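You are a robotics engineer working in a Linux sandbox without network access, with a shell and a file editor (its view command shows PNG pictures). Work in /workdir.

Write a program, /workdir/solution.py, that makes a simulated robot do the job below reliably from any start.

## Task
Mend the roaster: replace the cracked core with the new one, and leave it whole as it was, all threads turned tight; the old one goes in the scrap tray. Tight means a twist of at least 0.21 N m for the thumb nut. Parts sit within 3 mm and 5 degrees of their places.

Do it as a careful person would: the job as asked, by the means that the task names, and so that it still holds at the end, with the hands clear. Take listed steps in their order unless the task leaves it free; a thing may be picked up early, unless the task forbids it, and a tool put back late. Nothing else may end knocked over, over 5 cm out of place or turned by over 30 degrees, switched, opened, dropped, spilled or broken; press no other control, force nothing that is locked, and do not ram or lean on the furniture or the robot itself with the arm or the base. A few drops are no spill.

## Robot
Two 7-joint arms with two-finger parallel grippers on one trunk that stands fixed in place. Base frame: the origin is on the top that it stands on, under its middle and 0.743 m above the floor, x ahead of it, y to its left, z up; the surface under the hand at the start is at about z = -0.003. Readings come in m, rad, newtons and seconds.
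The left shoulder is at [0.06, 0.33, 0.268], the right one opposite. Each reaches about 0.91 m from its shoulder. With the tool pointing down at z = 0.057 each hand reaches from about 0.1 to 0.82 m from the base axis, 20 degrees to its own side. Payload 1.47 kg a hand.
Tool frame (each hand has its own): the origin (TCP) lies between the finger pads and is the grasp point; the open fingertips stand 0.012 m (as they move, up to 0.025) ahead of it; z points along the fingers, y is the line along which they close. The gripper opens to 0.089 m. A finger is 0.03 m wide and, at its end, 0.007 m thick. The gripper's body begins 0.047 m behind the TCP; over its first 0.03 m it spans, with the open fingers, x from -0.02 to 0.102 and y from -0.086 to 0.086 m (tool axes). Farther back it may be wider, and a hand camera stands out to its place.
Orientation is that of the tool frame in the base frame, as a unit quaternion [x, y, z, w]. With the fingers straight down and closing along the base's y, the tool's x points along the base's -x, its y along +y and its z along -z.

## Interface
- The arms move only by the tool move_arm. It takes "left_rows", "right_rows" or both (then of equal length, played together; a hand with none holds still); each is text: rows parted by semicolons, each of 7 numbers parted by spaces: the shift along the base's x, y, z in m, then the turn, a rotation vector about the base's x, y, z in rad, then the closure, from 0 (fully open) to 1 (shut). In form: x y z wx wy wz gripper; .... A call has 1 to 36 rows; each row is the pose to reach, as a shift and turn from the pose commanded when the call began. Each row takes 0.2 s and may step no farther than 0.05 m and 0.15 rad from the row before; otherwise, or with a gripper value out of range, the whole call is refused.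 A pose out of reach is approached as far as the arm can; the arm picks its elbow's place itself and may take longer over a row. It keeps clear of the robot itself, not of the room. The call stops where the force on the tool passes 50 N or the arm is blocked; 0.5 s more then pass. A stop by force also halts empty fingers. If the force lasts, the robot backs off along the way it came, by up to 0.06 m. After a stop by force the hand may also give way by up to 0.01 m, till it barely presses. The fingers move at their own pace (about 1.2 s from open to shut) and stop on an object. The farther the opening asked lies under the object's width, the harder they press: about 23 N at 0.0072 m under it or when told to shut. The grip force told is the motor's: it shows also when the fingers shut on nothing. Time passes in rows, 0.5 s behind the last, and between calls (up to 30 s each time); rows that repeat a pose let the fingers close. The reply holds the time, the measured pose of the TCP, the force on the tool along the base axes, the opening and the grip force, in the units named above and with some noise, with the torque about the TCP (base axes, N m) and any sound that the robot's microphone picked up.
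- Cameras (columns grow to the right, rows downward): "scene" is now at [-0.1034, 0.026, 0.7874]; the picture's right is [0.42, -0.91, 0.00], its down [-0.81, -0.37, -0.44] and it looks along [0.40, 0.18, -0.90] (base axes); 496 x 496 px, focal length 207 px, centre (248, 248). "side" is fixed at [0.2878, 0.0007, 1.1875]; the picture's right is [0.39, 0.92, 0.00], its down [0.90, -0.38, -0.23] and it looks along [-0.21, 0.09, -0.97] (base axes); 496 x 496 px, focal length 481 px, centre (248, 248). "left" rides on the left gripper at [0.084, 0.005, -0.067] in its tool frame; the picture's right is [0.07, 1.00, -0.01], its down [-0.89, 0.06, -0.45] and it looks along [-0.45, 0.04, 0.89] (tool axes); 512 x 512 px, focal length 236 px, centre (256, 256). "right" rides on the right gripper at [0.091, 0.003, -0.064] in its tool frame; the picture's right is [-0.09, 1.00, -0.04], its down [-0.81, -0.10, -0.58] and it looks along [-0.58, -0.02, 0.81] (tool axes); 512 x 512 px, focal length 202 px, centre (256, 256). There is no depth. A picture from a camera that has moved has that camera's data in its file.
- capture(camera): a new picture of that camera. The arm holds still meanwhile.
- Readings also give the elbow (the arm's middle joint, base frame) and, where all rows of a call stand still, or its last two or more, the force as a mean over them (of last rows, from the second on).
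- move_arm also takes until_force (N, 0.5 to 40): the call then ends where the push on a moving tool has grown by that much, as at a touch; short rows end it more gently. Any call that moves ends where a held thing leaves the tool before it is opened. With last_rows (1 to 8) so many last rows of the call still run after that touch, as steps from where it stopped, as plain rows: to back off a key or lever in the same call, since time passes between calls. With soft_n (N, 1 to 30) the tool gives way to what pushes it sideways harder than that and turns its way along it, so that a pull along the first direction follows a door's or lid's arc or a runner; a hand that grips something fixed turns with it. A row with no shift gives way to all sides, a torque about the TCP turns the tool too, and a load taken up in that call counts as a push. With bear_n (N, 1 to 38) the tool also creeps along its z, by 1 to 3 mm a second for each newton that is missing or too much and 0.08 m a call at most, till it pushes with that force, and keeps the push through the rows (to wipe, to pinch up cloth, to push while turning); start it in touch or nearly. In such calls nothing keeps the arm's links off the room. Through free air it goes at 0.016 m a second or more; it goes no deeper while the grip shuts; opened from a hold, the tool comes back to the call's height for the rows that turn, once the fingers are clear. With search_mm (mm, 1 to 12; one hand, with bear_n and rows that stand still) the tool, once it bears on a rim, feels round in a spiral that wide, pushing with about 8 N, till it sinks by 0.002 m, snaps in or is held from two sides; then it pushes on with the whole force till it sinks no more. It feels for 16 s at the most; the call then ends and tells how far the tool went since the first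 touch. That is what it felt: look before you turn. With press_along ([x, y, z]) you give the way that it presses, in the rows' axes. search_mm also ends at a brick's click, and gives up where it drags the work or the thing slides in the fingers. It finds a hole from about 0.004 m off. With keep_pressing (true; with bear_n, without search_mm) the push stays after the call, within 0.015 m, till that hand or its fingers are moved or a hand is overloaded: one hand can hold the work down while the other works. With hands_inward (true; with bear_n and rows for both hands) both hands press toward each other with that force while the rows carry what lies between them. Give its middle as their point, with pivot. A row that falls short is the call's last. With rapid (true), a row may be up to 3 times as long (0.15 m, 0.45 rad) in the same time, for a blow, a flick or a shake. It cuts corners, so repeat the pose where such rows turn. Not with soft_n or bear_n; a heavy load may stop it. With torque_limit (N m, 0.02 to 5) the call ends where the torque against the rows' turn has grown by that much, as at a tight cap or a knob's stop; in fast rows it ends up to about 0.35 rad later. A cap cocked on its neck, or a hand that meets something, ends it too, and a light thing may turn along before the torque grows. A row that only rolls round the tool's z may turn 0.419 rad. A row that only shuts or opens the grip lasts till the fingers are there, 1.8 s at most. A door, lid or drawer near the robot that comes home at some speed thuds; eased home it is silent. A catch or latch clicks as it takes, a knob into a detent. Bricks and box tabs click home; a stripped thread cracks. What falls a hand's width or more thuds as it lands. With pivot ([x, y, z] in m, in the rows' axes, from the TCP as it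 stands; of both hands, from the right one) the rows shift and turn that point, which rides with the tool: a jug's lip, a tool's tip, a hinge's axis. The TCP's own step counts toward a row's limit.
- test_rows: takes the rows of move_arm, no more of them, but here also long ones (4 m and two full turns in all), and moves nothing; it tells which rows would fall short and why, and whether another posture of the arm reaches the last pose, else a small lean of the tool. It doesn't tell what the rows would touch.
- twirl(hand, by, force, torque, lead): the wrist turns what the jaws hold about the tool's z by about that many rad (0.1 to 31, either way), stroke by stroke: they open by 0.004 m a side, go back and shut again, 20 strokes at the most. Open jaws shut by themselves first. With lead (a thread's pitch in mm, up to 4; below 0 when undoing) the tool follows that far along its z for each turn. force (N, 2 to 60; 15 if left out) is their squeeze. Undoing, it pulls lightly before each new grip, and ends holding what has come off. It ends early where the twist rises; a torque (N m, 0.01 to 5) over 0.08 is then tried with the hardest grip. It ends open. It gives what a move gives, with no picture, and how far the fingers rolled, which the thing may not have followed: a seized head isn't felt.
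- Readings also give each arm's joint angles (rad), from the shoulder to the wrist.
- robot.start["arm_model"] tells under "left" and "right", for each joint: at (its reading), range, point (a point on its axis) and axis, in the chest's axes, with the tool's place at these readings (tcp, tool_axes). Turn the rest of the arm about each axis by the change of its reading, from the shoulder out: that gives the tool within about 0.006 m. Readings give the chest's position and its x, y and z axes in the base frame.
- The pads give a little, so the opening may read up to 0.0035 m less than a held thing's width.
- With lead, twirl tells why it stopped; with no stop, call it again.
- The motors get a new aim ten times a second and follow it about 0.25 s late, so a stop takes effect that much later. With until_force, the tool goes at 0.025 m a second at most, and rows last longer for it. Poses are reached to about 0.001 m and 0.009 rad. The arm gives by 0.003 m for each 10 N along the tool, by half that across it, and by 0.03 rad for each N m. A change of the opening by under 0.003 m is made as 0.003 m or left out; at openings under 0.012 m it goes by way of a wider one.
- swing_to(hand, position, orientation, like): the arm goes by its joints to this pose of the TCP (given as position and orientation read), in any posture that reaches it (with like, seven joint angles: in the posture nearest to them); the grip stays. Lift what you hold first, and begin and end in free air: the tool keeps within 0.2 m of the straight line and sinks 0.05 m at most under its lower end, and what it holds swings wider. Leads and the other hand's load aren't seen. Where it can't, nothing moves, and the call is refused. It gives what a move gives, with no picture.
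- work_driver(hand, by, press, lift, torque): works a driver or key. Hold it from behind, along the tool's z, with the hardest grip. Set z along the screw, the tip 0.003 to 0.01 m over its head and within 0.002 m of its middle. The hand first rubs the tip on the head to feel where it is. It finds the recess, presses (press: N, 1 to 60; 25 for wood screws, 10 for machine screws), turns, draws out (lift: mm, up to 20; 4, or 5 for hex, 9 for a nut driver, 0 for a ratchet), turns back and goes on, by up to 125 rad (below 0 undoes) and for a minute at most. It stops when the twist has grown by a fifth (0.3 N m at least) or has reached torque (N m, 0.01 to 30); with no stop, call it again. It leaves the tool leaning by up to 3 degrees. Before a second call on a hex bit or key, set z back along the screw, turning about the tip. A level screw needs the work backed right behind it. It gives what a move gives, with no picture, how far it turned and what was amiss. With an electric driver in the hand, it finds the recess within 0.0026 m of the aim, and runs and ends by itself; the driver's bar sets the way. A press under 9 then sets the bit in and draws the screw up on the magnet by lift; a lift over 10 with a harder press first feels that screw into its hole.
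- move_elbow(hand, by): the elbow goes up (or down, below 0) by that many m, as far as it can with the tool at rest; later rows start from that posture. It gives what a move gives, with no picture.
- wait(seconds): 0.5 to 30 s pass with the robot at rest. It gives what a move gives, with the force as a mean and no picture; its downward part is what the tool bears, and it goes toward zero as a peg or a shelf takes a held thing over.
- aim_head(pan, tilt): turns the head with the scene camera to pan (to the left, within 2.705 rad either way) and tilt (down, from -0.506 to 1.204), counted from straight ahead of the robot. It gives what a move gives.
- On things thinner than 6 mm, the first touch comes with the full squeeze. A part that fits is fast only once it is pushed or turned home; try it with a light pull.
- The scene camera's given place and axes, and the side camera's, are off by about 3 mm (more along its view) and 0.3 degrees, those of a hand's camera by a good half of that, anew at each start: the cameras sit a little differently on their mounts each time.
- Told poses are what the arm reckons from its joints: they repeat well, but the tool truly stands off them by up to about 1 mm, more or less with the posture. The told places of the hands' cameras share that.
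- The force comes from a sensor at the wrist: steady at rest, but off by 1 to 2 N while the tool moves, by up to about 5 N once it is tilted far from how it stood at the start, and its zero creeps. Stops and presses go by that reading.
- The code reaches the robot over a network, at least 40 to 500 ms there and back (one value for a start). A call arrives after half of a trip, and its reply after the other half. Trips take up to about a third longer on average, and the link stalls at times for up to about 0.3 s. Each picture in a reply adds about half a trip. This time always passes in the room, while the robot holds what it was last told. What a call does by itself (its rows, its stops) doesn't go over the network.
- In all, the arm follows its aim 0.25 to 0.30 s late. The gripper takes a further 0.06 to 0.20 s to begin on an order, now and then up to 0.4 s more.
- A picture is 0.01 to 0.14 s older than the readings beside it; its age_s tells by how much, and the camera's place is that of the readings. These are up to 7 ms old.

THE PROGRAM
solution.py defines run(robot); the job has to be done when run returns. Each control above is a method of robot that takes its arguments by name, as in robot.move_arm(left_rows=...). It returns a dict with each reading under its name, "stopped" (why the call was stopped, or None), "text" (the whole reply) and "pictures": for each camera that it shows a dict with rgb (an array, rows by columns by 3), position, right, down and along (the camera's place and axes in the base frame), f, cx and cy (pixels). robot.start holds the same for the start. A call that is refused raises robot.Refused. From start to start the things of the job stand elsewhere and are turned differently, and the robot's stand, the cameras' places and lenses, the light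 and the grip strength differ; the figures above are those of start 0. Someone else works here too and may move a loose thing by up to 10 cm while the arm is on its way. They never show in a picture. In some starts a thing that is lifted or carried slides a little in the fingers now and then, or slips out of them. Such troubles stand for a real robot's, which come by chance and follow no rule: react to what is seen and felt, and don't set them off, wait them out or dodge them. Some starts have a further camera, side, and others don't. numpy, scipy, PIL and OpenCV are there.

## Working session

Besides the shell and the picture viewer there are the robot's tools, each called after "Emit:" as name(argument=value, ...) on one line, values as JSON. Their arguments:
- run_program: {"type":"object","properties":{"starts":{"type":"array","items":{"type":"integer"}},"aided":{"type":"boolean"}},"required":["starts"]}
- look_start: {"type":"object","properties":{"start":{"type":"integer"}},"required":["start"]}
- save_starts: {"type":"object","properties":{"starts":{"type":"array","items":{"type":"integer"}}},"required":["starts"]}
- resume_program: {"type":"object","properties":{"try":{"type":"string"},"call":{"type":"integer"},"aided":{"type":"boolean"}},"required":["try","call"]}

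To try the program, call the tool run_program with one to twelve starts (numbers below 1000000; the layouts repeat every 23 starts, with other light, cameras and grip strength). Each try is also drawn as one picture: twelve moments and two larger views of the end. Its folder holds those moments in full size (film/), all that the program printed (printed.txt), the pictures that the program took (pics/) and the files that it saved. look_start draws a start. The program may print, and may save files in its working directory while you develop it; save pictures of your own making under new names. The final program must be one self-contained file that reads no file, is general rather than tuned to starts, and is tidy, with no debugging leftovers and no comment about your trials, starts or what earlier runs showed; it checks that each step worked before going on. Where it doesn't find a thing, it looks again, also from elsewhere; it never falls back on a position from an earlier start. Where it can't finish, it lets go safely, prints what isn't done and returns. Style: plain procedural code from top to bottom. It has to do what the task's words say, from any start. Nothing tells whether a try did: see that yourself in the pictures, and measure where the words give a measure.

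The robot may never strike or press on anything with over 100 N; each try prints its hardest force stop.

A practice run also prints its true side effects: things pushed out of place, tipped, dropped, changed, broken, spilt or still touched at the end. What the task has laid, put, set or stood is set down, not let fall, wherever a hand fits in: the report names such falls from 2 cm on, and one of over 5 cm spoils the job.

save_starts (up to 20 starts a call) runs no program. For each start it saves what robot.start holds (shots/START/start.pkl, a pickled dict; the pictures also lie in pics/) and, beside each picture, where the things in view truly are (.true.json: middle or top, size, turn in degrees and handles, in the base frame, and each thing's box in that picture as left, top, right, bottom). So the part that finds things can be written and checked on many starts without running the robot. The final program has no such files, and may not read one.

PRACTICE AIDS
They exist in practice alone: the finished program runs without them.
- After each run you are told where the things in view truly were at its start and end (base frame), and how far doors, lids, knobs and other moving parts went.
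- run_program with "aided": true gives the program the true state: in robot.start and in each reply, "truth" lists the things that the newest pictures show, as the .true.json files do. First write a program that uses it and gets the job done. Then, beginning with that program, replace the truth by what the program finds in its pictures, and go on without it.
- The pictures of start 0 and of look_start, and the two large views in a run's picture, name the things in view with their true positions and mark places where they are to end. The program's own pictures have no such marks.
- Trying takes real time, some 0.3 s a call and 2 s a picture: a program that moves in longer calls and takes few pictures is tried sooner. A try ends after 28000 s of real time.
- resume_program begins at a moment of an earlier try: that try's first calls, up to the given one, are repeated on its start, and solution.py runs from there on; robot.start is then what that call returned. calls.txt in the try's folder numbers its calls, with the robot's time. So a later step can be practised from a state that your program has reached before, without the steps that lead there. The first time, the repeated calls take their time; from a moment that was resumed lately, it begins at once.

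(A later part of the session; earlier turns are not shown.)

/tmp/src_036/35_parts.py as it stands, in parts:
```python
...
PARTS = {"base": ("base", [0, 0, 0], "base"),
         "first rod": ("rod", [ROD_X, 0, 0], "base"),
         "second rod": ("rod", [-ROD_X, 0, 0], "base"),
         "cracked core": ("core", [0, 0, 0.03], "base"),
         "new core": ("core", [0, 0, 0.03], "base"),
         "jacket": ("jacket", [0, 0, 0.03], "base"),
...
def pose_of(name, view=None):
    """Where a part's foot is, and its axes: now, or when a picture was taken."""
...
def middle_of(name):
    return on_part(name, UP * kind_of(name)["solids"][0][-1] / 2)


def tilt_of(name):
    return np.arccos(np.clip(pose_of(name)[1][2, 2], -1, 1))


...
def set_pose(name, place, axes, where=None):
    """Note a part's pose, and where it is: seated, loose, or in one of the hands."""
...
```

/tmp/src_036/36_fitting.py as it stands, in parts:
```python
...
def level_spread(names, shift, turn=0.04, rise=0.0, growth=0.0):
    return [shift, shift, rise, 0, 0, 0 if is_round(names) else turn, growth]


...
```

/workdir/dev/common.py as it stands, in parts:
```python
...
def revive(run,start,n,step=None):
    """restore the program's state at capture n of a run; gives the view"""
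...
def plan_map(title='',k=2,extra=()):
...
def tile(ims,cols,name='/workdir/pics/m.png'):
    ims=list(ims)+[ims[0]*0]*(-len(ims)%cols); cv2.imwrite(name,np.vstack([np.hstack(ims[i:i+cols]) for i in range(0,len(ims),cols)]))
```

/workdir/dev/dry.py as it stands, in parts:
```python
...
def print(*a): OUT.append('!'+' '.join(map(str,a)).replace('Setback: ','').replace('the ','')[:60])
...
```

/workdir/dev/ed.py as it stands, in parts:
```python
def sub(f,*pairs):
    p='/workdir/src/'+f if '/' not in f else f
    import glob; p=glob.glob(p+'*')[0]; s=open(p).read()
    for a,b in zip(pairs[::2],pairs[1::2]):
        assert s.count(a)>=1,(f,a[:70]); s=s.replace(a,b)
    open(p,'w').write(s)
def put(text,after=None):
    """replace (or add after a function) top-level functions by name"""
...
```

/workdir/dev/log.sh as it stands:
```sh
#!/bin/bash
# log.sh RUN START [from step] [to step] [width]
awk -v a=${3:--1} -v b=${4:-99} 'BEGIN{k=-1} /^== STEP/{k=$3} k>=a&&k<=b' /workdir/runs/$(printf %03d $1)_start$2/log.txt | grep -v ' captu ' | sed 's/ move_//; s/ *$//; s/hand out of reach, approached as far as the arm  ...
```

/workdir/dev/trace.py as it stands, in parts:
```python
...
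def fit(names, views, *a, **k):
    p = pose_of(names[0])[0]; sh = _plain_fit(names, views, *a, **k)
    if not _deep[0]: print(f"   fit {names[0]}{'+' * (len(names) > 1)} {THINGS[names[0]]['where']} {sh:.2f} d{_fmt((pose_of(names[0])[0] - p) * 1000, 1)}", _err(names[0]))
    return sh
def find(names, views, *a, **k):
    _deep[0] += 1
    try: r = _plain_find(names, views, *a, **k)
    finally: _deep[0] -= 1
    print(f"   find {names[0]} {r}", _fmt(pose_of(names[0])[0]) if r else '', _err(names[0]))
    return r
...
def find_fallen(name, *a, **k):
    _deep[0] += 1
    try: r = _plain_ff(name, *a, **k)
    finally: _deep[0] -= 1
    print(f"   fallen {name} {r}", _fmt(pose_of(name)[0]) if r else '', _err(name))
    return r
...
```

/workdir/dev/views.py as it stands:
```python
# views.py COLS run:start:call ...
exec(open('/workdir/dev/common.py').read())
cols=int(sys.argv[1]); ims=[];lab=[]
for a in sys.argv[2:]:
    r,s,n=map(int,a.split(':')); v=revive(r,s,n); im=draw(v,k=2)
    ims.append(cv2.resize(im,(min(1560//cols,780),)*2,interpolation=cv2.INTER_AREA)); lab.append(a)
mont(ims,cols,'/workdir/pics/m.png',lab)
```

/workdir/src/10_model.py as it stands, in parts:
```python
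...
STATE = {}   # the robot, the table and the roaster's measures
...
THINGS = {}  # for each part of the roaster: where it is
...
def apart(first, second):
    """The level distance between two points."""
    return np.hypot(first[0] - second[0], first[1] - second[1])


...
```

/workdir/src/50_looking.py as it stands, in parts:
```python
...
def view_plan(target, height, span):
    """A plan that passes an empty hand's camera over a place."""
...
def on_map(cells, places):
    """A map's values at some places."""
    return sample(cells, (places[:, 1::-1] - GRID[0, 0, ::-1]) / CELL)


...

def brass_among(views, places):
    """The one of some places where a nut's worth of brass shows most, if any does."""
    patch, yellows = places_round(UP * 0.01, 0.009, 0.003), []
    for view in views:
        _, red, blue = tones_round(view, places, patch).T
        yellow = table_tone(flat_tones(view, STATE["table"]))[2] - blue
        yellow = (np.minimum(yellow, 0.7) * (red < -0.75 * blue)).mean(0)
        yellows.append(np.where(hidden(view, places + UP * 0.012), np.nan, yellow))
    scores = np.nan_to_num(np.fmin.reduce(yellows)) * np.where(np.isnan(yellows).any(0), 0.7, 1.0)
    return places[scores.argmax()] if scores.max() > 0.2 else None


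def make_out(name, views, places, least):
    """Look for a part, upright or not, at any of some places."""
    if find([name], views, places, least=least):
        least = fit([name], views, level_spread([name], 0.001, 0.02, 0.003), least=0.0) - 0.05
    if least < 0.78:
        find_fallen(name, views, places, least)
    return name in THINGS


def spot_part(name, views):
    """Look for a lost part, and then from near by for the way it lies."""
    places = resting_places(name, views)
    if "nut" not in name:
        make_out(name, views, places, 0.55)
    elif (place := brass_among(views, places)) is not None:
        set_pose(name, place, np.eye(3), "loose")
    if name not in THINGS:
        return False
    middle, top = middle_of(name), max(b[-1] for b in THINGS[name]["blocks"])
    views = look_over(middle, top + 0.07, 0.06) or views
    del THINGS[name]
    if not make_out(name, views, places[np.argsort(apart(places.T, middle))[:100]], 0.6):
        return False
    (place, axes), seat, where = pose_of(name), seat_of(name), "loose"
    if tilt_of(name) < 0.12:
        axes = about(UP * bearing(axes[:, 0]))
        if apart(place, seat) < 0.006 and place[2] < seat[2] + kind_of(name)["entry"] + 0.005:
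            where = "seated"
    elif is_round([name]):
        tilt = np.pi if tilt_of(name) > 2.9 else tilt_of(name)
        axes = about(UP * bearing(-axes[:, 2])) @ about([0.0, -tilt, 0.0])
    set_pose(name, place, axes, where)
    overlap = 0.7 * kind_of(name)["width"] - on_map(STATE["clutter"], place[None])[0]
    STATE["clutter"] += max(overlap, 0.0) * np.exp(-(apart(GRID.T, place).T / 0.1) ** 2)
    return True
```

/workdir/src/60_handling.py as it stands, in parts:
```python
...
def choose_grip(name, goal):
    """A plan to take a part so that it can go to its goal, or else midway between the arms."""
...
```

```bash
cd /workdir && cat dev/common.py dev/t_fall2.py dev/build.sh dev/ed.py dev/s.sh; cat dev/trace.py
```

```text
import sys,glob,pickle,json,time
sys.path.insert(0,'/workdir/dev')
from mont import mont
for f in sorted(glob.glob('/workdir/src/*.py')): exec(compile(open(f).read(),f,'exec'))
np.set_printoptions(precision=4,suppress=True,linewidth=200)
def fake(d):
    STATE.update(table=-0.005,dice=np.random.default_rng(0))
    for h in SIDE:
        ARMS[h]=dict(shoulder=np.array([.06,.33*SIDE[h],.268]),joints=np.array(d[h+'_joint angles']),gap=d[h+'_finger_gap'],load=np.zeros((0,4)),eye=np.array([.087,0,-.066]),range=np.array([[-3.054, -2.024, -3.054, -0.052, -3.054, -1.658, -3.054],[3.054, 2.059, 3.054, 3.159, 3.054, 3.106, 3.054]]))
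def poly(im,view,P,col=(0,255,0),k=1,closed=True,th=1):
    uv=project(view,np.array(P)); 
    cv2.polylines(im,[np.round(((uv+.5)*k-.5)*16).astype(np.int32)],closed,col,th,cv2.LINE_AA,4)
def load(run,n):
    r=glob.glob('/workdir/runs/'+(run if isinstance(run,str) else '%03d_*'%run))[0]
    d=pickle.load(open(f'{r}/c{int(n):03d}.pkl','rb'))
    (c,p),=d['pictures'].items(); p['rgb']=cv2.imdecode(p['rgb'],1); d['camera']=c; d['picture']=p
    return d
def truth(n):
    T={}
    for m in (n%23,n%23+23):
      for f in sorted(glob.glob(f'/workdir/shots/{m}/pics/*.true.json')):
        for t in json.load(open(f))['things']:
            if 'centre' in t or t['name'] not in T: T[t['name']]=t
    z0=T['roaster base']['foot_top_z'][0]; T['z0']=z0; T['s']=(T['roaster lid']['foot_top_z'][1]-z0)/.22; T['c']=at_height(T['roaster jacket']['centre'],z0); T['yaw']=np.radians(T['roaster base']['yaw'])
    return T
def shot(n): return pickle.load(open(f'/workdir/shots/{n}/start.pkl','rb'))
def boot(n):
    class R: start=shot(n)
    begin(R); return R.start
def oldview(run,n):
    """view from an early run (no saved arm state)"""
    r=glob.glob('/workdir/runs/'+(run if isinstance(run,str) else '%03d_*'%run))[0]
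    st=int(r.split('start')[-1]); d=load(run,n); h=d['camera']; p=d['picture']; S=shot(st); p0=S['pictures'][h]
    A=lambda p:np.array([p[k] for k in('right','down','along')]).T
    t0=Rotation.from_quat(S[h+'_orientation']).as_matrix(); tool=Rotation.from_matrix(A(p)@A(p0).T@t0).as_matrix(); eye=(p0['position']-np.array(S[h+'_position']))@t0
    gap=.0887; q=np.array(S[h+'_joint angles'])
    import re
    for l in open((glob.glob(r+'/log.txt')+[r+'/printed.txt'])[0]):
        m=re.match(r'#(\d+) \S+ \S+ '+h+r'.* g([\d.]+)/',l)
        if m and int(m[1])<n:
            gap=float(m[2]); mq=re.search(r' q\[(.*?)\]',l)
            if mq: q=np.array(eval('['+mq[1]+']'))
    ARMS[h].update(tool=tool,position=p['position']-tool@eye,gap=gap); ARMS[h]['joints']=solve_joints(h,q,ARMS[h]['position'],tool,30)[0][0]
    v=as_view(h,p); v['truth']=d['truth']; return v
def whole(T,names=None):
    STATE['scale']=T['s']; STATE['table']=T['z0']; ax=about(UP*T['yaw'])
    for n in names or list(PARTS)[:-1]: set_pose(n,T['c']+T['s']*ax@PARTS[n][1],ax,'seated')
def draw(v,names=None,k=2,crop=None,col=(0,255,0),im=None):
    if im is None:
        im=np.clip(v['smooth'],0,255).astype(np.uint8)[...,::-1].copy()
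        m=np.isnan(v['tones'][...,0]).astype(np.uint8); im[(m-cv2.erode(m,np.ones((3,3))))>0]=(255,0,255)
        im=cv2.resize(im,None,fx=k,fy=k,interpolation=cv2.INTER_CUBIC)
    P=[project(v,outline(n,v)[:,:3]) for n in (list(THINGS) if names is None else names)]
    P=(np.vstack(P)+.5)*k-.5 if P else np.zeros((0,2))
    for p in P: cv2.circle(im,tuple(np.round(p*16).astype(int).tolist()),20,col,-1,cv2.LINE_AA,4)
    if crop and len(P):
        c=np.clip((P.min(0)+P.max(0))/2,crop/2,im.shape[0]-crop/2).astype(int); im=im[c[1]-crop//2:c[1]+crop//2,c[0]-crop//2:c[0]+crop//2]
    return im
TN={'base':'roaster base','cracked core':'cracked core','new core':'new core','jacket':'roaster jacket','yoke':'clamp yoke','lid':'roaster lid'}
def from_truth(tr,T):
    THINGS.clear(); nuts=['first nut','second nut']
    for t in tr:
        n=[k for k in TN if TN[k]==t['name']] or ([nuts.pop(0)] if t['name']=='thumb nut' else [])
        if n and 'centre' in t:
            p=at_height(t['centre'],t['foot_top_z'][0]) if n[0]!='base' else T['c']
            set_pose(n[0],p,about(UP*np.radians(t['yaw'])),'seated')
def residuals(name,v):
    K=kind_of(name); out=[]; E,W=K['edges'],K['walls']
    for e,w in [([e],[]) for e in E]+[([np.zeros((0,6))],[w]) for w in W]:
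        K['edges'],K['walls']=e,w
        try: R=outline(name,v)
        except Exception: R=[]
        K['edges'],K['walls']=E,W
        if len(R)<3: out.append((np.nan,np.nan)); continue
        u=project(v,R[:,:3]); n=project(v,R[:,:3]+1e-3*R[:,3:])-u; n=n[:,::-1]*[1,-1]/np.linalg.norm(n,axis=1,keepdims=True)
        n*=np.sign(((u-u.mean(0))*n).sum(1))[:,None] if w else -1
        o,f=nearest_edges(v,u,n,3); mm=((R[:,:3]-v['position'])@v['axes'][:,2])/v['f']*1000
        out.append((np.median((o*mm)[f]) if f.any() else np.nan,f.mean()))
    return np.array(out)
def revive(run,start,n,step=None):
    """restore the program's state at capture n of a run; gives the view"""
    r='%03d_start%d'%(run,start); boot(start if start<46 else start%23)
    ss=[int(l.split()[2]) for l in open(f'/workdir/runs/{r}/log.txt') if l.startswith('== STEP') and int(l.split('after call ')[1].split()[0])<=n]
    if ss or step is not None:
        d=pickle.load(open(f'/workdir/runs/{r}/step%02d.pkl'%(ss[-1] if step is None else step),'rb'))
        for k in d: globals()[k].update(d[k])
    if step is not None: return
    d=load(r,n); THINGS.clear(); THINGS.update(d['THINGS']); ARMS.update(d['ARMS']); SHAPES.update(d['SHAPES']); STATE.update(scale=d['scale'],table=d['table'])
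    v=as_view(d['camera'],d['picture']); v['truth']=d.get('truth'); return v
def plan_map(title='',k=2,extra=()):
    im=np.zeros(GRID.shape[:2]+(3,),np.uint8)+40
    im[STATE['top']]=(120,120,120); im[STATE['seen']&STATE['top']]=(150,150,220); im[STATE['bare']]=(235,235,235); im[STATE['clutter']<0]=(60,60,200)
    for n,c in (('walls',(0,60,100)),('feet',(0,0,0)),('tray',(200,120,0))): 
        if n in SHAPES: im[inside(SHAPES[n])]=c
    for n,t in THINGS.items():
        if t['where'] not in ARMS: im[inside(t['blocks'])]=(0,150,0)
    im=cv2.resize(im[::-1,::-1],None,fx=k,fy=k,interpolation=cv2.INTER_NEAREST)
    px=lambda p:(int((GRID.shape[1]-.5-(p[1]-GRID[0,0,1])/CELL)*k),int((GRID.shape[0]-.5-(p[0]-GRID[0,0,0])/CELL)*k))
    for n in THINGS:
        if 'rod' not in n and THINGS[n]['where']=='loose': cv2.putText(im,n[0]+n.split()[-1][:1],px(pose_of(n)[0]),0,.5,(0,0,255),1,cv2.LINE_AA)
    for n,p,r in extra: cv2.circle(im,px(p),int(r/CELL*k),(255,0,255),1,cv2.LINE_AA); cv2.putText(im,n[0],px(p),0,.45,(160,0,160),1,cv2.LINE_AA)
    c=px(SHAPES['table'][0][:2]); w,h=int(.7/CELL*k),int(.5/CELL*k)
    im=im[max(c[1]-h,0):c[1]+h,max(c[0]-w,0):c[0]+w].copy(); im=cv2.copyMakeBorder(im,0,2*h-im.shape[0],0,2*w-im.shape[1],0)
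    cv2.putText(im,str(title),(4,16),0,.6,(0,255,255),1,cv2.LINE_AA); return im
def tile(ims,cols,name='/workdir/pics/m.png'):
    ims=list(ims)+[ims[0]*0]*(-len(ims)%cols); cv2.imwrite(name,np.vstack([np.hstack(ims[i:i+cols]) for i in range(0,len(ims),cols)]))
exec(open('/workdir/dev/common.py').read())
look_over=lambda *a:[]
r,s,name=int(sys.argv[1]),int(sys.argv[2]),sys.argv[3]; ims=[];lab=[]
_fit=fit; LOG=[]
def fit(names,views,*a,**k):
    sh=_fit(names,views,*a,**k); LOG.append((sh,tilt_of(names[0]),middle_of(names[0]),THINGS[names[0]],shown(names[0],views))); return sh
for pair in sys.argv[4:]:
    vs=[revive(r,s,int(n)) for n in pair.split(',')]
    ts=[t for v in vs for t in v['truth'] if t['name']==('thumb nut' if 'nut' in name else TN[name]) and t['tilt']>20]
    t=min(ts,key=lambda t:apart(t['centre'],vs[0]['tcp'])); c=np.array(t['centre'])
    THINGS.pop(name,None); LOG.clear()
    ok=spot_part(name,vs); L=sorted(LOG,key=lambda l:-l[0])
    print(pair,t['tilt'],ok,ok and round(np.degrees(tilt_of(name))),' '.join(f'{l[0]:.2f}@{np.degrees(l[1]):.0f}/{1000*np.linalg.norm(l[2]-c):.0f}/{l[4]:.2f}' for l in L[:6]))
    if not ok and L: THINGS[name]=L[0][3]
    for v in vs:
        im=draw(v,[name] if name in THINGS else [],k=4); u=np.clip((project(v,c[None])[0]*4).astype(int),140,2048-140); ims.append(im[u[1]-140:u[1]+140,u[0]-140:u[0]+140]); lab.append(pair)
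mont(ims,4,lab) if 0 else cv2.imwrite('/workdir/pics/m.png',np.vstack([np.hstack((ims+[ims[0]*0]*3)[i:i+4]) for i in range(0,len(ims),4)]))
#!/bin/bash
# build.sh [stop step] [resume dir] [resume step] ; extra code from $EXTRA
cd /workdir
R=None
if [ -n "$2" ]; then N=$(grep "== STEP $3 " runs/$2/log.txt | sed 's/.*after call \([0-9]*\).*/\1/'); R="('/workdir/runs/$2', $3, $N)"; echo resume call $N; fi
( cat src/*.py dev/trace.py $EXTRA; echo "_STOP, _RESUME = ${1:-99}, $R" ) > solution.py
python3 -m pyflakes solution.py 2>/dev/null | grep -v redefinition; python3 -m py_compile solution.py
def sub(f,*pairs):
    p='/workdir/src/'+f if '/' not in f else f
    import glob; p=glob.glob(p+'*')[0]; s=open(p).read()
    for a,b in zip(pairs[::2],pairs[1::2]):
        assert s.count(a)>=1,(f,a[:70]); s=s.replace(a,b)
    open(p,'w').write(s)
def put(text,after=None):
    """replace (or add after a function) top-level functions by name"""
    import re,glob
    for body in re.split(r'\n\n\n(?=def )',text.strip('\n')):
        name=re.match(r'def (\w+)',body)[1]
        for key,keep in ((name,False),(after,True)):
            hit=[(p,m) for p in glob.glob('/workdir/src/*.py') for m in [re.search(r'^def %s\(.*?(?=\n\n\n\S|\n*\Z)'%key,open(p).read(),re.S|re.M)] if m]
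            if hit:
                p,m=hit[0]; s=m.string; open(p,'w').write(s[:m.start()]+(m[0]+'\n\n\n')*keep+body+s[m.end():]); break
        else: raise KeyError(name)
        after=name
def drop(name):
    import re,glob
    for p in glob.glob('/workdir/src/*.py'):
        s=open(p).read(); t=re.sub(r'\n\n\ndef %s\(.*?(?=\n\n\n\S|\n*\Z)'%name,'',s,count=1,flags=re.S)
        if t!=s: open(p,'w').write(t); return
    raise KeyError(name)
#!/bin/bash
W=${W:-900} /workdir/dev/sum.sh "$@" | sed 's/\(\[[0-9]*@[0-9]*\]\)\+\(\[[0-9]*@[0-9]*\]\)/\2/g; s/#[0-9]* [a-z]* arm was stopped[^#]*held thing left[^#]*//g; s/: the roaster is mended. #[0-9]* == END//'


# ---- development tracing
import pickle as _pk, time as _tm, builtins as _bi, traceback as _tb
_LOG = open('log.txt', 'w', buffering=1)
def print(*a): _bi.print(*a, file=_LOG)
_N = [0, _tm.process_time(), 0]
def _fmt(v, p=4): return np.array2string(np.array(v), precision=p, suppress_small=True, max_line_width=300, separator=',').replace(' ', '')
_plain_call = call
def _state(): return dict(STATE={k: v for k, v in STATE.items() if k not in ('robot', 'mapped')}, ARMS=ARMS, THINGS=THINGS, SHAPES=SHAPES)
def call(control, **a):
    cpu = _tm.process_time() - _N[1]
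    try: r = _plain_call(control, **a)
    except Setback as e:
        print('#  REFUSED', e); raise
    finally: _N[1] = _tm.process_time()
    _N[0] += 1; _N[2] = r.get('t') or _N[2]
    h = a.get('hand') or a.get('camera') or ('left' if 'left_rows' in a else 'right')
    ex = {k: v for k, v in r.items() if not k.startswith(('left_', 'right_', 'chest', 'head ', 'left joints', 'right joints', 'stopped', 'stops so', 'hardest')) and k not in ('text', 'pictures', 'truth', 't', 'taken')}
    op = {k: v for k, v in a.items() if k not in ('hand', 'camera', 'left_rows', 'right_rows', 'position', 'orientation', 'like')}
    s = f"#{_N[0]} {_N[2]} {control[:5]} {h[0]}" + (f" cpu{cpu:.1f}" if cpu > 2 else '')
    if h in ARMS and control != 'capture':
        A = ARMS[h]
        s += f" {_fmt(A['position'])} y{bearing(A['tool'][:,0]):.2f} F{_fmt(A['force'],1)} Mz{A['moment'][2]} g{A['gap']}/{A['squeeze']:.0f}"
        if 'like' in a: s += f" q{_fmt(A['joints'],2)} dq{np.abs(A['joints']-a['like']).max():.2f}"
    if 'truth' in r: STATE['truth'] = r['truth']
    if h in ARMS and control != 'capture':
        if _YAW[0]: s += ' NUT' + str([(t['yaw'], t['foot_top_z'][0]) for t in STATE.get('truth', []) if t['name'] == 'thumb nut' and 'centre' in t and apart(t['centre'], A['position']) < 0.04])
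        for n in parts_that_are(h): s += ' ' + _err(n).replace(' tilt ', 't')
    st = r['stopped'] or ''
    print(s, ' '.join(f'{k[:5]}={v}' for k, v in op.items()), 'TOUCH' if 'as much as' in st else 'TORQUE' if 'torque grew' in st else st, ex or '')
    if r.get('pictures'):
        d = {k: v for k, v in r.items() if k != 'text'}
        d['pictures'] = {c: {k: (cv2.imencode('.png', v)[1] if k == 'rgb' else v) for k, v in p.items()} for c, p in r['pictures'].items()}
        d.update(ARMS=ARMS, THINGS=THINGS, SHAPES=SHAPES, scale=STATE['scale'], table=STATE['table'])
        _pk.dump(d, open('c%03d.pkl' % _N[0], 'wb'))
        if 'truth' in r: STATE['truth'] = r['truth']
    return r
_TN = {'base': 'roaster base', 'jacket': 'roaster jacket', 'yoke': 'clamp yoke', 'lid': 'roaster lid', 'first nut': 'thumb nut', 'second nut': 'thumb nut'}
def _err(name):
    ts = [t for t in STATE.get('truth', []) if t['name'] == _TN.get(name, name) and 'centre' in t]
    if not ts or name not in THINGS: return ''
    p = pose_of(name)[0]; t = min(ts, key=lambda t: apart(t['centre'], p))
    if name == 'base': return f"true {t['centre'][:2]} {t['yaw']} z{(p[2]-t['foot_top_z'][0])*1000:.1f}"
    return f"err{_fmt((p - at_height(t['centre'], t['foot_top_z'][0])) * 1000, 1)} tilt {t['tilt']}/{np.degrees(np.arccos(min(1,pose_of(name)[1][2,2]))):.1f}"
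_plain_fit, _plain_find, _deep = fit, find, [0]
def fit(names, views, *a, **k):
    p = pose_of(names[0])[0]; sh = _plain_fit(names, views, *a, **k)
    if not _deep[0]: print(f"   fit {names[0]}{'+' * (len(names) > 1)} {THINGS[names[0]]['where']} {sh:.2f} d{_fmt((pose_of(names[0])[0] - p) * 1000, 1)}", _err(names[0]))
    return sh
def find(names, views, *a, **k):
    _deep[0] += 1
    try: r = _plain_find(names, views, *a, **k)
    finally: _deep[0] -= 1
    print(f"   find {names[0]} {r}", _fmt(pose_of(names[0])[0]) if r else '', _err(names[0]))
    return r
_plain_ff = find_fallen
def find_fallen(name, *a, **k):
    _deep[0] += 1
    try: r = _plain_ff(name, *a, **k)
    finally: _deep[0] -= 1
    print(f"   fallen {name} {r}", _fmt(pose_of(name)[0]) if r else '', _err(name))
    return r
_plain_lose = lose
def lose(name):
    print('== LOST', name, _fmt(pose_of(name)[0], 3), [(t['centre'], t['tilt']) for t in STATE.get('truth', []) if t['name'] == _TN.get(name, name) and 'centre' in t]); _plain_lose(name)
_plain_twist, _YAW = twist_on, [0]
def twist_on(name, hand):
    t = _plain_twist(name, hand); print(f'   twist {t:.2f}'); return t
_plain_travel = travel
def travel(plan):
    print('  plan', plan['hand'], plan.get('where'), f"room {plan['room']:.3f}", *(['lean %.2f stroke %.1f' % (np.arccos(min(1, -plan['hold'][1][2, 2])), plan['stroke']), _fmt(plan['spot'], 3)] if 'hold' in plan else []))
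    return _plain_travel(plan)
_plain_step = do_step
def do_step(k):
    name, goal = STEPS[k]; _pk.dump(_state(), open('step%02d.pkl' % k, 'wb'))
    print(f"== STEP {k} {name} {goal} after call {_N[0]} t {_N[2]} scale {STATE['scale']:.4f} table {STATE['table']:.4f}")
    if k >= _STOP: raise SystemExit
    return _plain_step(k)
_plain_run = run
def run(robot):
    try:
        if _RESUME:
            d = _pk.load(open(_RESUME[0] + '/step%02d.pkl' % _RESUME[1], 'rb')); _N[0] = _RESUME[2]
            for k in d: globals()[k].update(d[k])
            STATE['robot'] = robot
            STATE.setdefault('tight', set()); [a.setdefault('dead ends', []) for a in ARMS.values()]
            print('Not done', work(_RESUME[1]))
            for hand in ARMS: persist(stand_back, hand)
        else: _plain_run(robot)
        print('== END t', _N[2])
    except SystemExit: pass
    except Exception: print('== CRASH', _tb.format_exc())
```

```bash
cd /workdir && dev/log.sh 41 40 9 10 200 | head -40
```

```text
== STEP 9 lid seated after call 704 t 966.5 scale 0.9587 table -0.0078
  plan right loose room 0.025 lean 0.00 stroke 0.0 [0.225,-0.524,-0.008]
#705 969.0 swing r [0.225,-0.5248,0.3886] y-2.75 F[-0.7,0.1,-0.3] Mz-0.01 g0.0439/0 q[0.12,-0.91,-0.5,2.15,-0.4,1.82,2.45] dq0.03
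#706 970.7 swing r [0.2256,-0.5244,0.1282] y-2.76 F[-0.8,0.2,0.2] Mz-0.01 g0.0439/0 q[0.01,-0.96,-0.9,2.85,-0.78,1.16,2.51] dq0.06
   fit lid loose 0.84 d[0.3,-0.6,-0.2] err[0.6,-0.,-1.4] tilt 0/0.0
#708 972.0 r [0.2255,-0.5244,0.062] y-2.76 F[-0.6,0.4,0.2] Mz-0.01 g0.0439/0
   fit lid loose 0.46 d[0.,0.,0.] err[-13.4,-69.,-1.4] tilt 0/0.0
== LOST lid [0.226,-0.525,-0.008] [([0.239, -0.456, 0.01], 0)]
   find lid False
  plan right None room 0.025
#710 975.7 swing r [0.1699,-0.5598,0.2707] y-1.57 F[-0.7,0.2,0.1] Mz-0.01 g0.0439/0 q[-0.36,-0.95,-0.52,2.54,-0.42,1.49,0.92] dq0.01
#712 978.0 r [0.2693,-0.5606,0.2701] y-1.57 F[-0.7,0.3,0.2] Mz-0.01 g0.0439/0
   find lid True [0.2446,-0.4287,-0.0078] err[-0.4,-0.7,-0.8] tilt 0/0.0
   fit lid loose 0.62 d[0.,-0.,0.] err[-0.3,-0.7,-0.8] tilt 0/0.0
   fallen lid None  err[-191.,19.7,24.3] tilt 0/129.6
   find lid False
   fallen lid None  err[-179.1,27.6,23.5] tilt 0/126.9
Setback: no hand can get at the lid.
Setback: no hand can get at the lid.
Setback: no hand can get at the lid.
Setback: no hand can get at the lid.
Setback: no hand can get at the lid.
Setback: no hand can get at the lid.
Setback: no hand can get at the lid.
Setback: no hand can get at the lid.
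#714 990.6 r cpu10.5 [0.2694,-0.5605,0.3393] y-1.57 F[-0.6,0.1,0.] Mz-0.01 g0.0439/0
Not done: fit the lid; fit the first nut; fit the second nut; run the second nut home; tighten the first nut; tighten the second nut; tighten the first nut.
== END t 990.6
```

```bash
cd /workdir && python3 dev/views.py 3 41:40:709 41:40:711 41:40:713 2>&1 | head
```

```text
(no output)
```

View /workdir/pics/m.png

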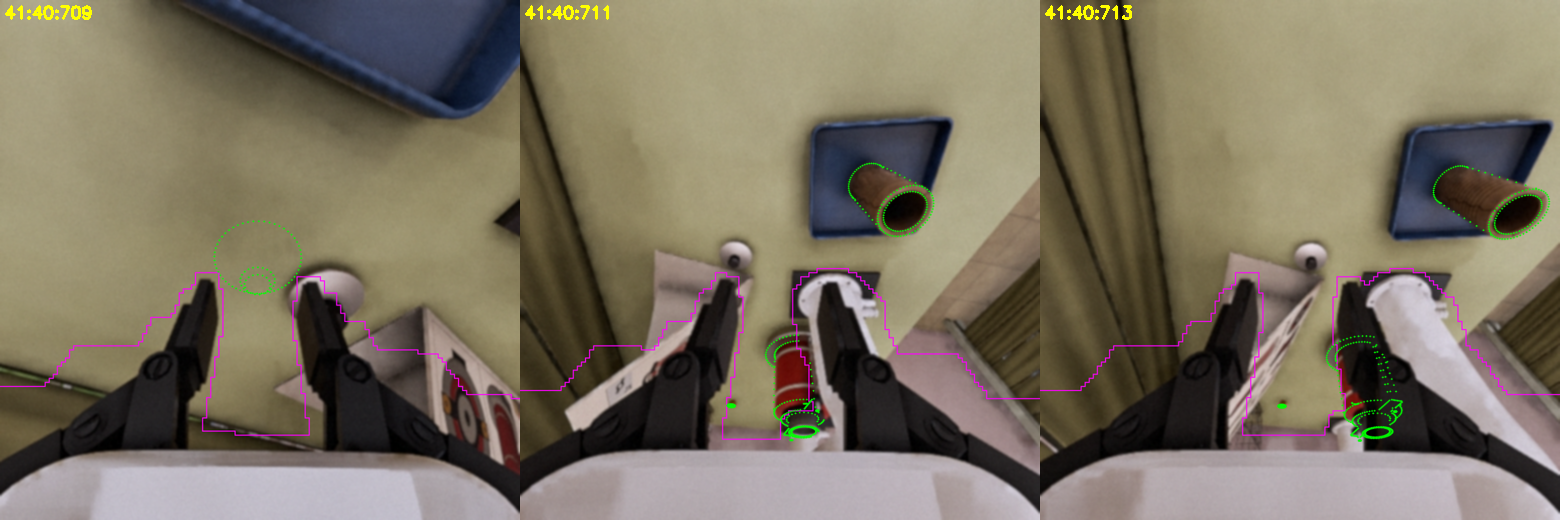

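```bash
cd /workdir && python3 - <<'E'
exec(open('dev/ed.py').read())
put('''
def make_out(name, views, places, least):
    """Look for a part, upright or not, at any of some places."""
    if not find([name], views, places, least=least):
        find_fallen(name, views, places, 0.72 if name == "lid" else least)
    elif PARTS[name][0] in ("nut", "yoke"):
        share = fit([name], views, level_spread([name], 0.001, 0.02, 0.003), least=0.0)
        if share < 0.83:
            find_fallen(name, views, nearest_places(places, middle_of(name)), share - 0.05)
    return name in THINGS
''')
put('''
def nearest_places(places, place):
    return places[np.argsort(apart(places.T, place))[:100]]
''','brass_among')
sub('50','places[np.argsort(apart(places.T, middle))[:100]], 0.6)','nearest_places(places, middle), 0.6)')
E
cat > /tmp/t1.py <<'E'
exec(open('/workdir/dev/common.py').read())
vs=[revive(41,40,n) for n in (711,713)]
_lo=look_over
def look_over(t,h,span=0.1):
    for extra in (0,.05,.1,.15,.2): 
        p=view_plan(t,h+extra,span); print('view',h+extra,p and (p['hand'],p['room']))
    return []
t=time.time(); print(spot_part('lid',vs), time.time()-t)
if 'lid' in THINGS: print(pose_of('lid')[0],tilt_of('lid'))
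set_pose('lid',np.array([.2446,-.4287,-.0078]),np.eye(3),'loose')
print('clutter',on_map(STATE['clutter'],pose_of('lid')[0][None]))
try: p,e=choose_grip('lid','seated'); print(e,p['hand'],p['room'])
except Setback as e: print(e)
print([t for t in vs[0]['truth'] if t['name']=='leaflet'])
tile([plan_map('x',3)],1)
E
python3 /tmp/t1.py; cat src/40_room.py
```

```text
view 0.09334131853727559 ('right', np.float64(0.0012038828513332705))
view 0.1433413185372756 ('right', np.float64(0.01149995687280153))
view 0.1933413185372756 ('right', np.float64(0.01402197791358032))
view 0.24334131853727559 ('right', np.float64(0.02416343198326499))
view 0.29334131853727563 ('right', np.float64(0.025))
True 2.6283507347106934
[ 0.2446 -0.4286 -0.0078] 0.0
clutter [0.0172]
no hand can get at the lid
[{'name': 'leaflet', 'centre': [0.363, -0.212, 0.12], 'size': [0.405, 0.186, 0.256], 'yaw': -107.0, 'tilt': 0, 'foot_top_z': [-0.007, 0.248]}]


# ---------------------------------------------------------------- the room

CELL = 0.005
GRID = np.stack(np.meshgrid(np.arange(-0.7, 0.9, CELL), np.arange(-1.0, 1.0, CELL), indexing="ij"), -1)
TABLE_LENGTH, TABLE_DEPTH = 1.18, 0.715
WALL_GAP, FENCE_GAP = 0.03, -0.03
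CLUTTER_HEIGHT = 0.29
TRAY_FLOOR, TRAY_RIM = 0.004, 0.03
TRAY_MARGIN = 0.047  # from the outside of its wall to the axis of a core in it


def grid_at(z):
    return np.dstack([GRID, np.full(GRID.shape[:2], z)])


def fit_table(views):
    """The middle and turn of the table, by its four edges in the head's pictures."""
    mounts = np.array([[0.06, 0.36], [0.06, -0.36]])
    reach = np.array([TABLE_DEPTH, TABLE_LENGTH]) / 2
    size = np.round(2 * reach / CELL).astype(int)
    images = [view["tones"] for view in views]
    near_mounts = grid_at(0)[(np.abs(GRID - [0.1, 0]) < [0.12, 0.4]).all(2)]
    colours = [np.nanmedian(sample(image, project(view, near_mounts), np.nan), axis=0)
               for view, image in zip(views, images)]

    def best_at(yaw):
        score = np.zeros(GRID.shape[:2], np.float32)
        flats = [sample(image, project(view, grid_at(STATE["table"]) @ about(UP * yaw).T), np.nan)
                 for view, image in zip(views, images)]
        for flat, colour in zip(flats, colours):
            flat = (flat - colour) * np.float32([0.3, 1.5, 1.0])
            unlike = np.sqrt((flat ** 2).sum(2))
            for axis in (0, 1):
                step = np.sqrt(((np.roll(flat, 2, axis) - np.roll(flat, -2, axis)) ** 2).sum(2))
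                step = step / (step + 0.12) - 0.2
                box = (size[1], 1) if axis == 0 else (1, size[0])
                for way in (1, -1):
                    inside = np.exp(-(np.roll(unlike, 3 * way, axis) / 0.25) ** 2)
                    edge = cv2.boxFilter(np.nan_to_num(step * inside), -1, box, normalize=False)
                    score += np.roll(edge, -way * (size[axis] // 2), axis)
        for mount in mounts @ about(UP * yaw)[:2, :2]:
            score[(np.abs(GRID - mount) > reach).any(2)] = -1
        score = cv2.GaussianBlur(score, (0, 0), 1.0)
        cell = np.unravel_index(score.argmax(), score.shape)
        return score[cell], yaw, tuple(about(UP * yaw) @ at_height(GRID[cell], 0))

    rough = max(best_at(yaw) for yaw in np.radians(np.arange(-24, 25, 2)))[1]
    _, yaw, middle = max(best_at(rough + turn) for turn in np.radians(np.arange(-1.5, 1.6, 0.5)))
    return np.array(middle), yaw if np.dot(middle, heading(yaw)) > 0.06 else yaw + np.pi


def inside(blocks, margin=0.0):
    """Which cells of the table lie under some blocks."""
    return block_distances(grid_at(STATE["table"] - 0.4), blocks).min(2) < margin


def depth_in(mask):
    """How far each cell lies within a mask."""
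    return cv2.distanceTransform(mask.astype(np.uint8), cv2.DIST_L2, 5) * CELL


def opened(mask, radius):
    """The parts of a mask that have room for a disc."""
    return depth_in(depth_in(mask) <= radius) <= radius


def set_out_room(middle, yaw):
    """Note the table, the walls beside it and the robot's feet on it."""
    back, left = heading(yaw), heading(yaw + np.pi / 2)
    SHAPES["table"] = [block(middle, STATE["table"], 0.3, TABLE_DEPTH, TABLE_LENGTH, yaw)]
    SHAPES["walls"] = [
        block(middle + back * (TABLE_DEPTH / 2 + FENCE_GAP + 0.5), 2.0, 0.0, 1.0, 4.0, yaw),
        block(middle + left * (TABLE_LENGTH / 2 + WALL_GAP + 0.5), 2.0, 0.0, 4.0, 1.0, yaw)]
    SHAPES["feet"] = [block([0, 0], 0.04, 0.052), block([-0.016, 0], 0.135, 0.005, 0.16, 0.05)] + [
        block(arm["shoulder"], 0.005, 0.0, 0.175, 0.135) for arm in ARMS.values()]
    STATE.update(back=back, top=inside(SHAPES["table"], -0.31) & ~inside(SHAPES["feet"], 0.005))
    draw_map([])


def flat_tones(view, z):
    """A picture's tones on the grid at some height, without the robot and the known parts."""
    covers = np.zeros(view["tones"].shape[:2], np.uint8)
    for name in THINGS:
        pixels = project(view, on_part(name, hull_of(name, 0.005)))
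        if np.abs(pixels).max() < 9999:
            cv2.fillConvexPoly(covers, cv2.convexHull(pixels.astype(np.int32)), 1)
    image = np.where(covers[..., None], np.nan, view["tones"])
    return sample(image, project(view, grid_at(z)), np.nan)


def table_tone(flat):
    """The tone of the bare table in a flattened picture."""
    known = STATE["bare"] if STATE["bare"].any() else STATE["top"] & (np.linalg.norm(GRID, axis=2) < 0.3)
    known = known & np.isfinite(flat[..., 0])
    return np.median(flat[known], axis=0) if known.sum() > 50 else np.full(3, np.nan)


def add_to_map(view):
    """Note what a picture shows of the table: where it is bare, and where clutter stands."""
    flat = flat_tones(view, STATE["table"])
    steep = apart(GRID.T, view["position"]).T < 1.3 * view["position"][2]
    seen = np.isfinite(flat[..., 0]) & steep & STATE["top"]
    light = np.nan_to_num(flat[..., 0])
    ripple = np.abs(light - cv2.blur(light * seen, (5, 5)) / (cv2.blur(1.0 * seen, (5, 5)) + 1e-6))
    unlike = np.linalg.norm((flat - table_tone(flat)) * [0.3, 2.0, 1.0], axis=2)
    bare = opened(seen & (ripple < 0.06) & (cv2.medianBlur(np.float32(np.nan_to_num(unlike)), 3) < 0.38), 0.02)
    pieces = ndimage.label(bare)[0]
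    bare &= np.bincount(pieces.ravel())[pieces] * CELL ** 2 > 0.008
    if np.isfinite(unlike).any():
        STATE["bare"] |= bare & (STATE["clutter"] > 0 if view["camera"] in ARMS else True)
        STATE["seen"] |= seen
    STATE["mapped"].append(view)
    note_clutter()


def draw_map(views):
    """Map the table afresh from some pictures."""
    nothing = np.zeros(GRID.shape[:2], bool)
    STATE.update(seen=nothing.copy(), bare=nothing.copy(), clutter=np.float32(~nothing), mapped=[])
    for view in views:
        add_to_map(view)


def note_clutter():
    """Large patches that are neither bare nor explained count as tall things."""
    strange = STATE["seen"] & ~STATE["bare"] & ~inside(obstacles(("table", "walls")), 0.02)
    clutter = opened(strange, 0.04)
    clutter = strange & (depth_in(~clutter) < 0.02)
    STATE["clutter"] = np.minimum(depth_in(~clutter), 1.0) - depth_in(clutter)


def clutter_distances(points):
    """The distance to the clutter, whose upper part leans back as a standing leaflet does."""
    places = points - 0.28 * np.clip(points[..., 2:] - 0.1, 0, 0.2) * STATE["back"]
    cells = (places[..., 1::-1] - GRID[0, 0, ::-1]) / CELL
    return corner_distance(sample(STATE["clutter"], cells, 1.0), points[..., 2] - CLUTTER_HEIGHT)


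def spot_tray(view):
    """Find the blue scrap tray in a picture."""
    floor, rim = (flat_tones(view, STATE["table"] + z) for z in (TRAY_FLOOR, TRAY_RIM))
    table = table_tone(floor)
    blueness = np.minimum(*((flat - 0.35 * table) @ [0.0, -1.0, 1.0] for flat in (floor, rim)))
    blue = (blueness > 0.24) & (floor[..., 0] > table[0] - 1.5) & STATE["top"]
    pieces = ndimage.label(opened(blue, 0.008))[0]
    for piece in 1 + np.argsort(-np.bincount(pieces.ravel())[1:])[:3]:
        cells = GRID[pieces == piece].astype(np.float32)
        middle, size, turn = cv2.minAreaRect(cells)
        if 0.1 < min(size) and max(size) < 0.21 and len(cells) * CELL ** 2 > 0.4 * np.prod(size):
            SHAPES["tray"] = [block(middle, STATE["table"] + TRAY_RIM, 0.015, *size, np.radians(turn))]
            STATE["tray"] = at_height(middle, STATE["table"] + TRAY_FLOOR)
            return True
    return False
```

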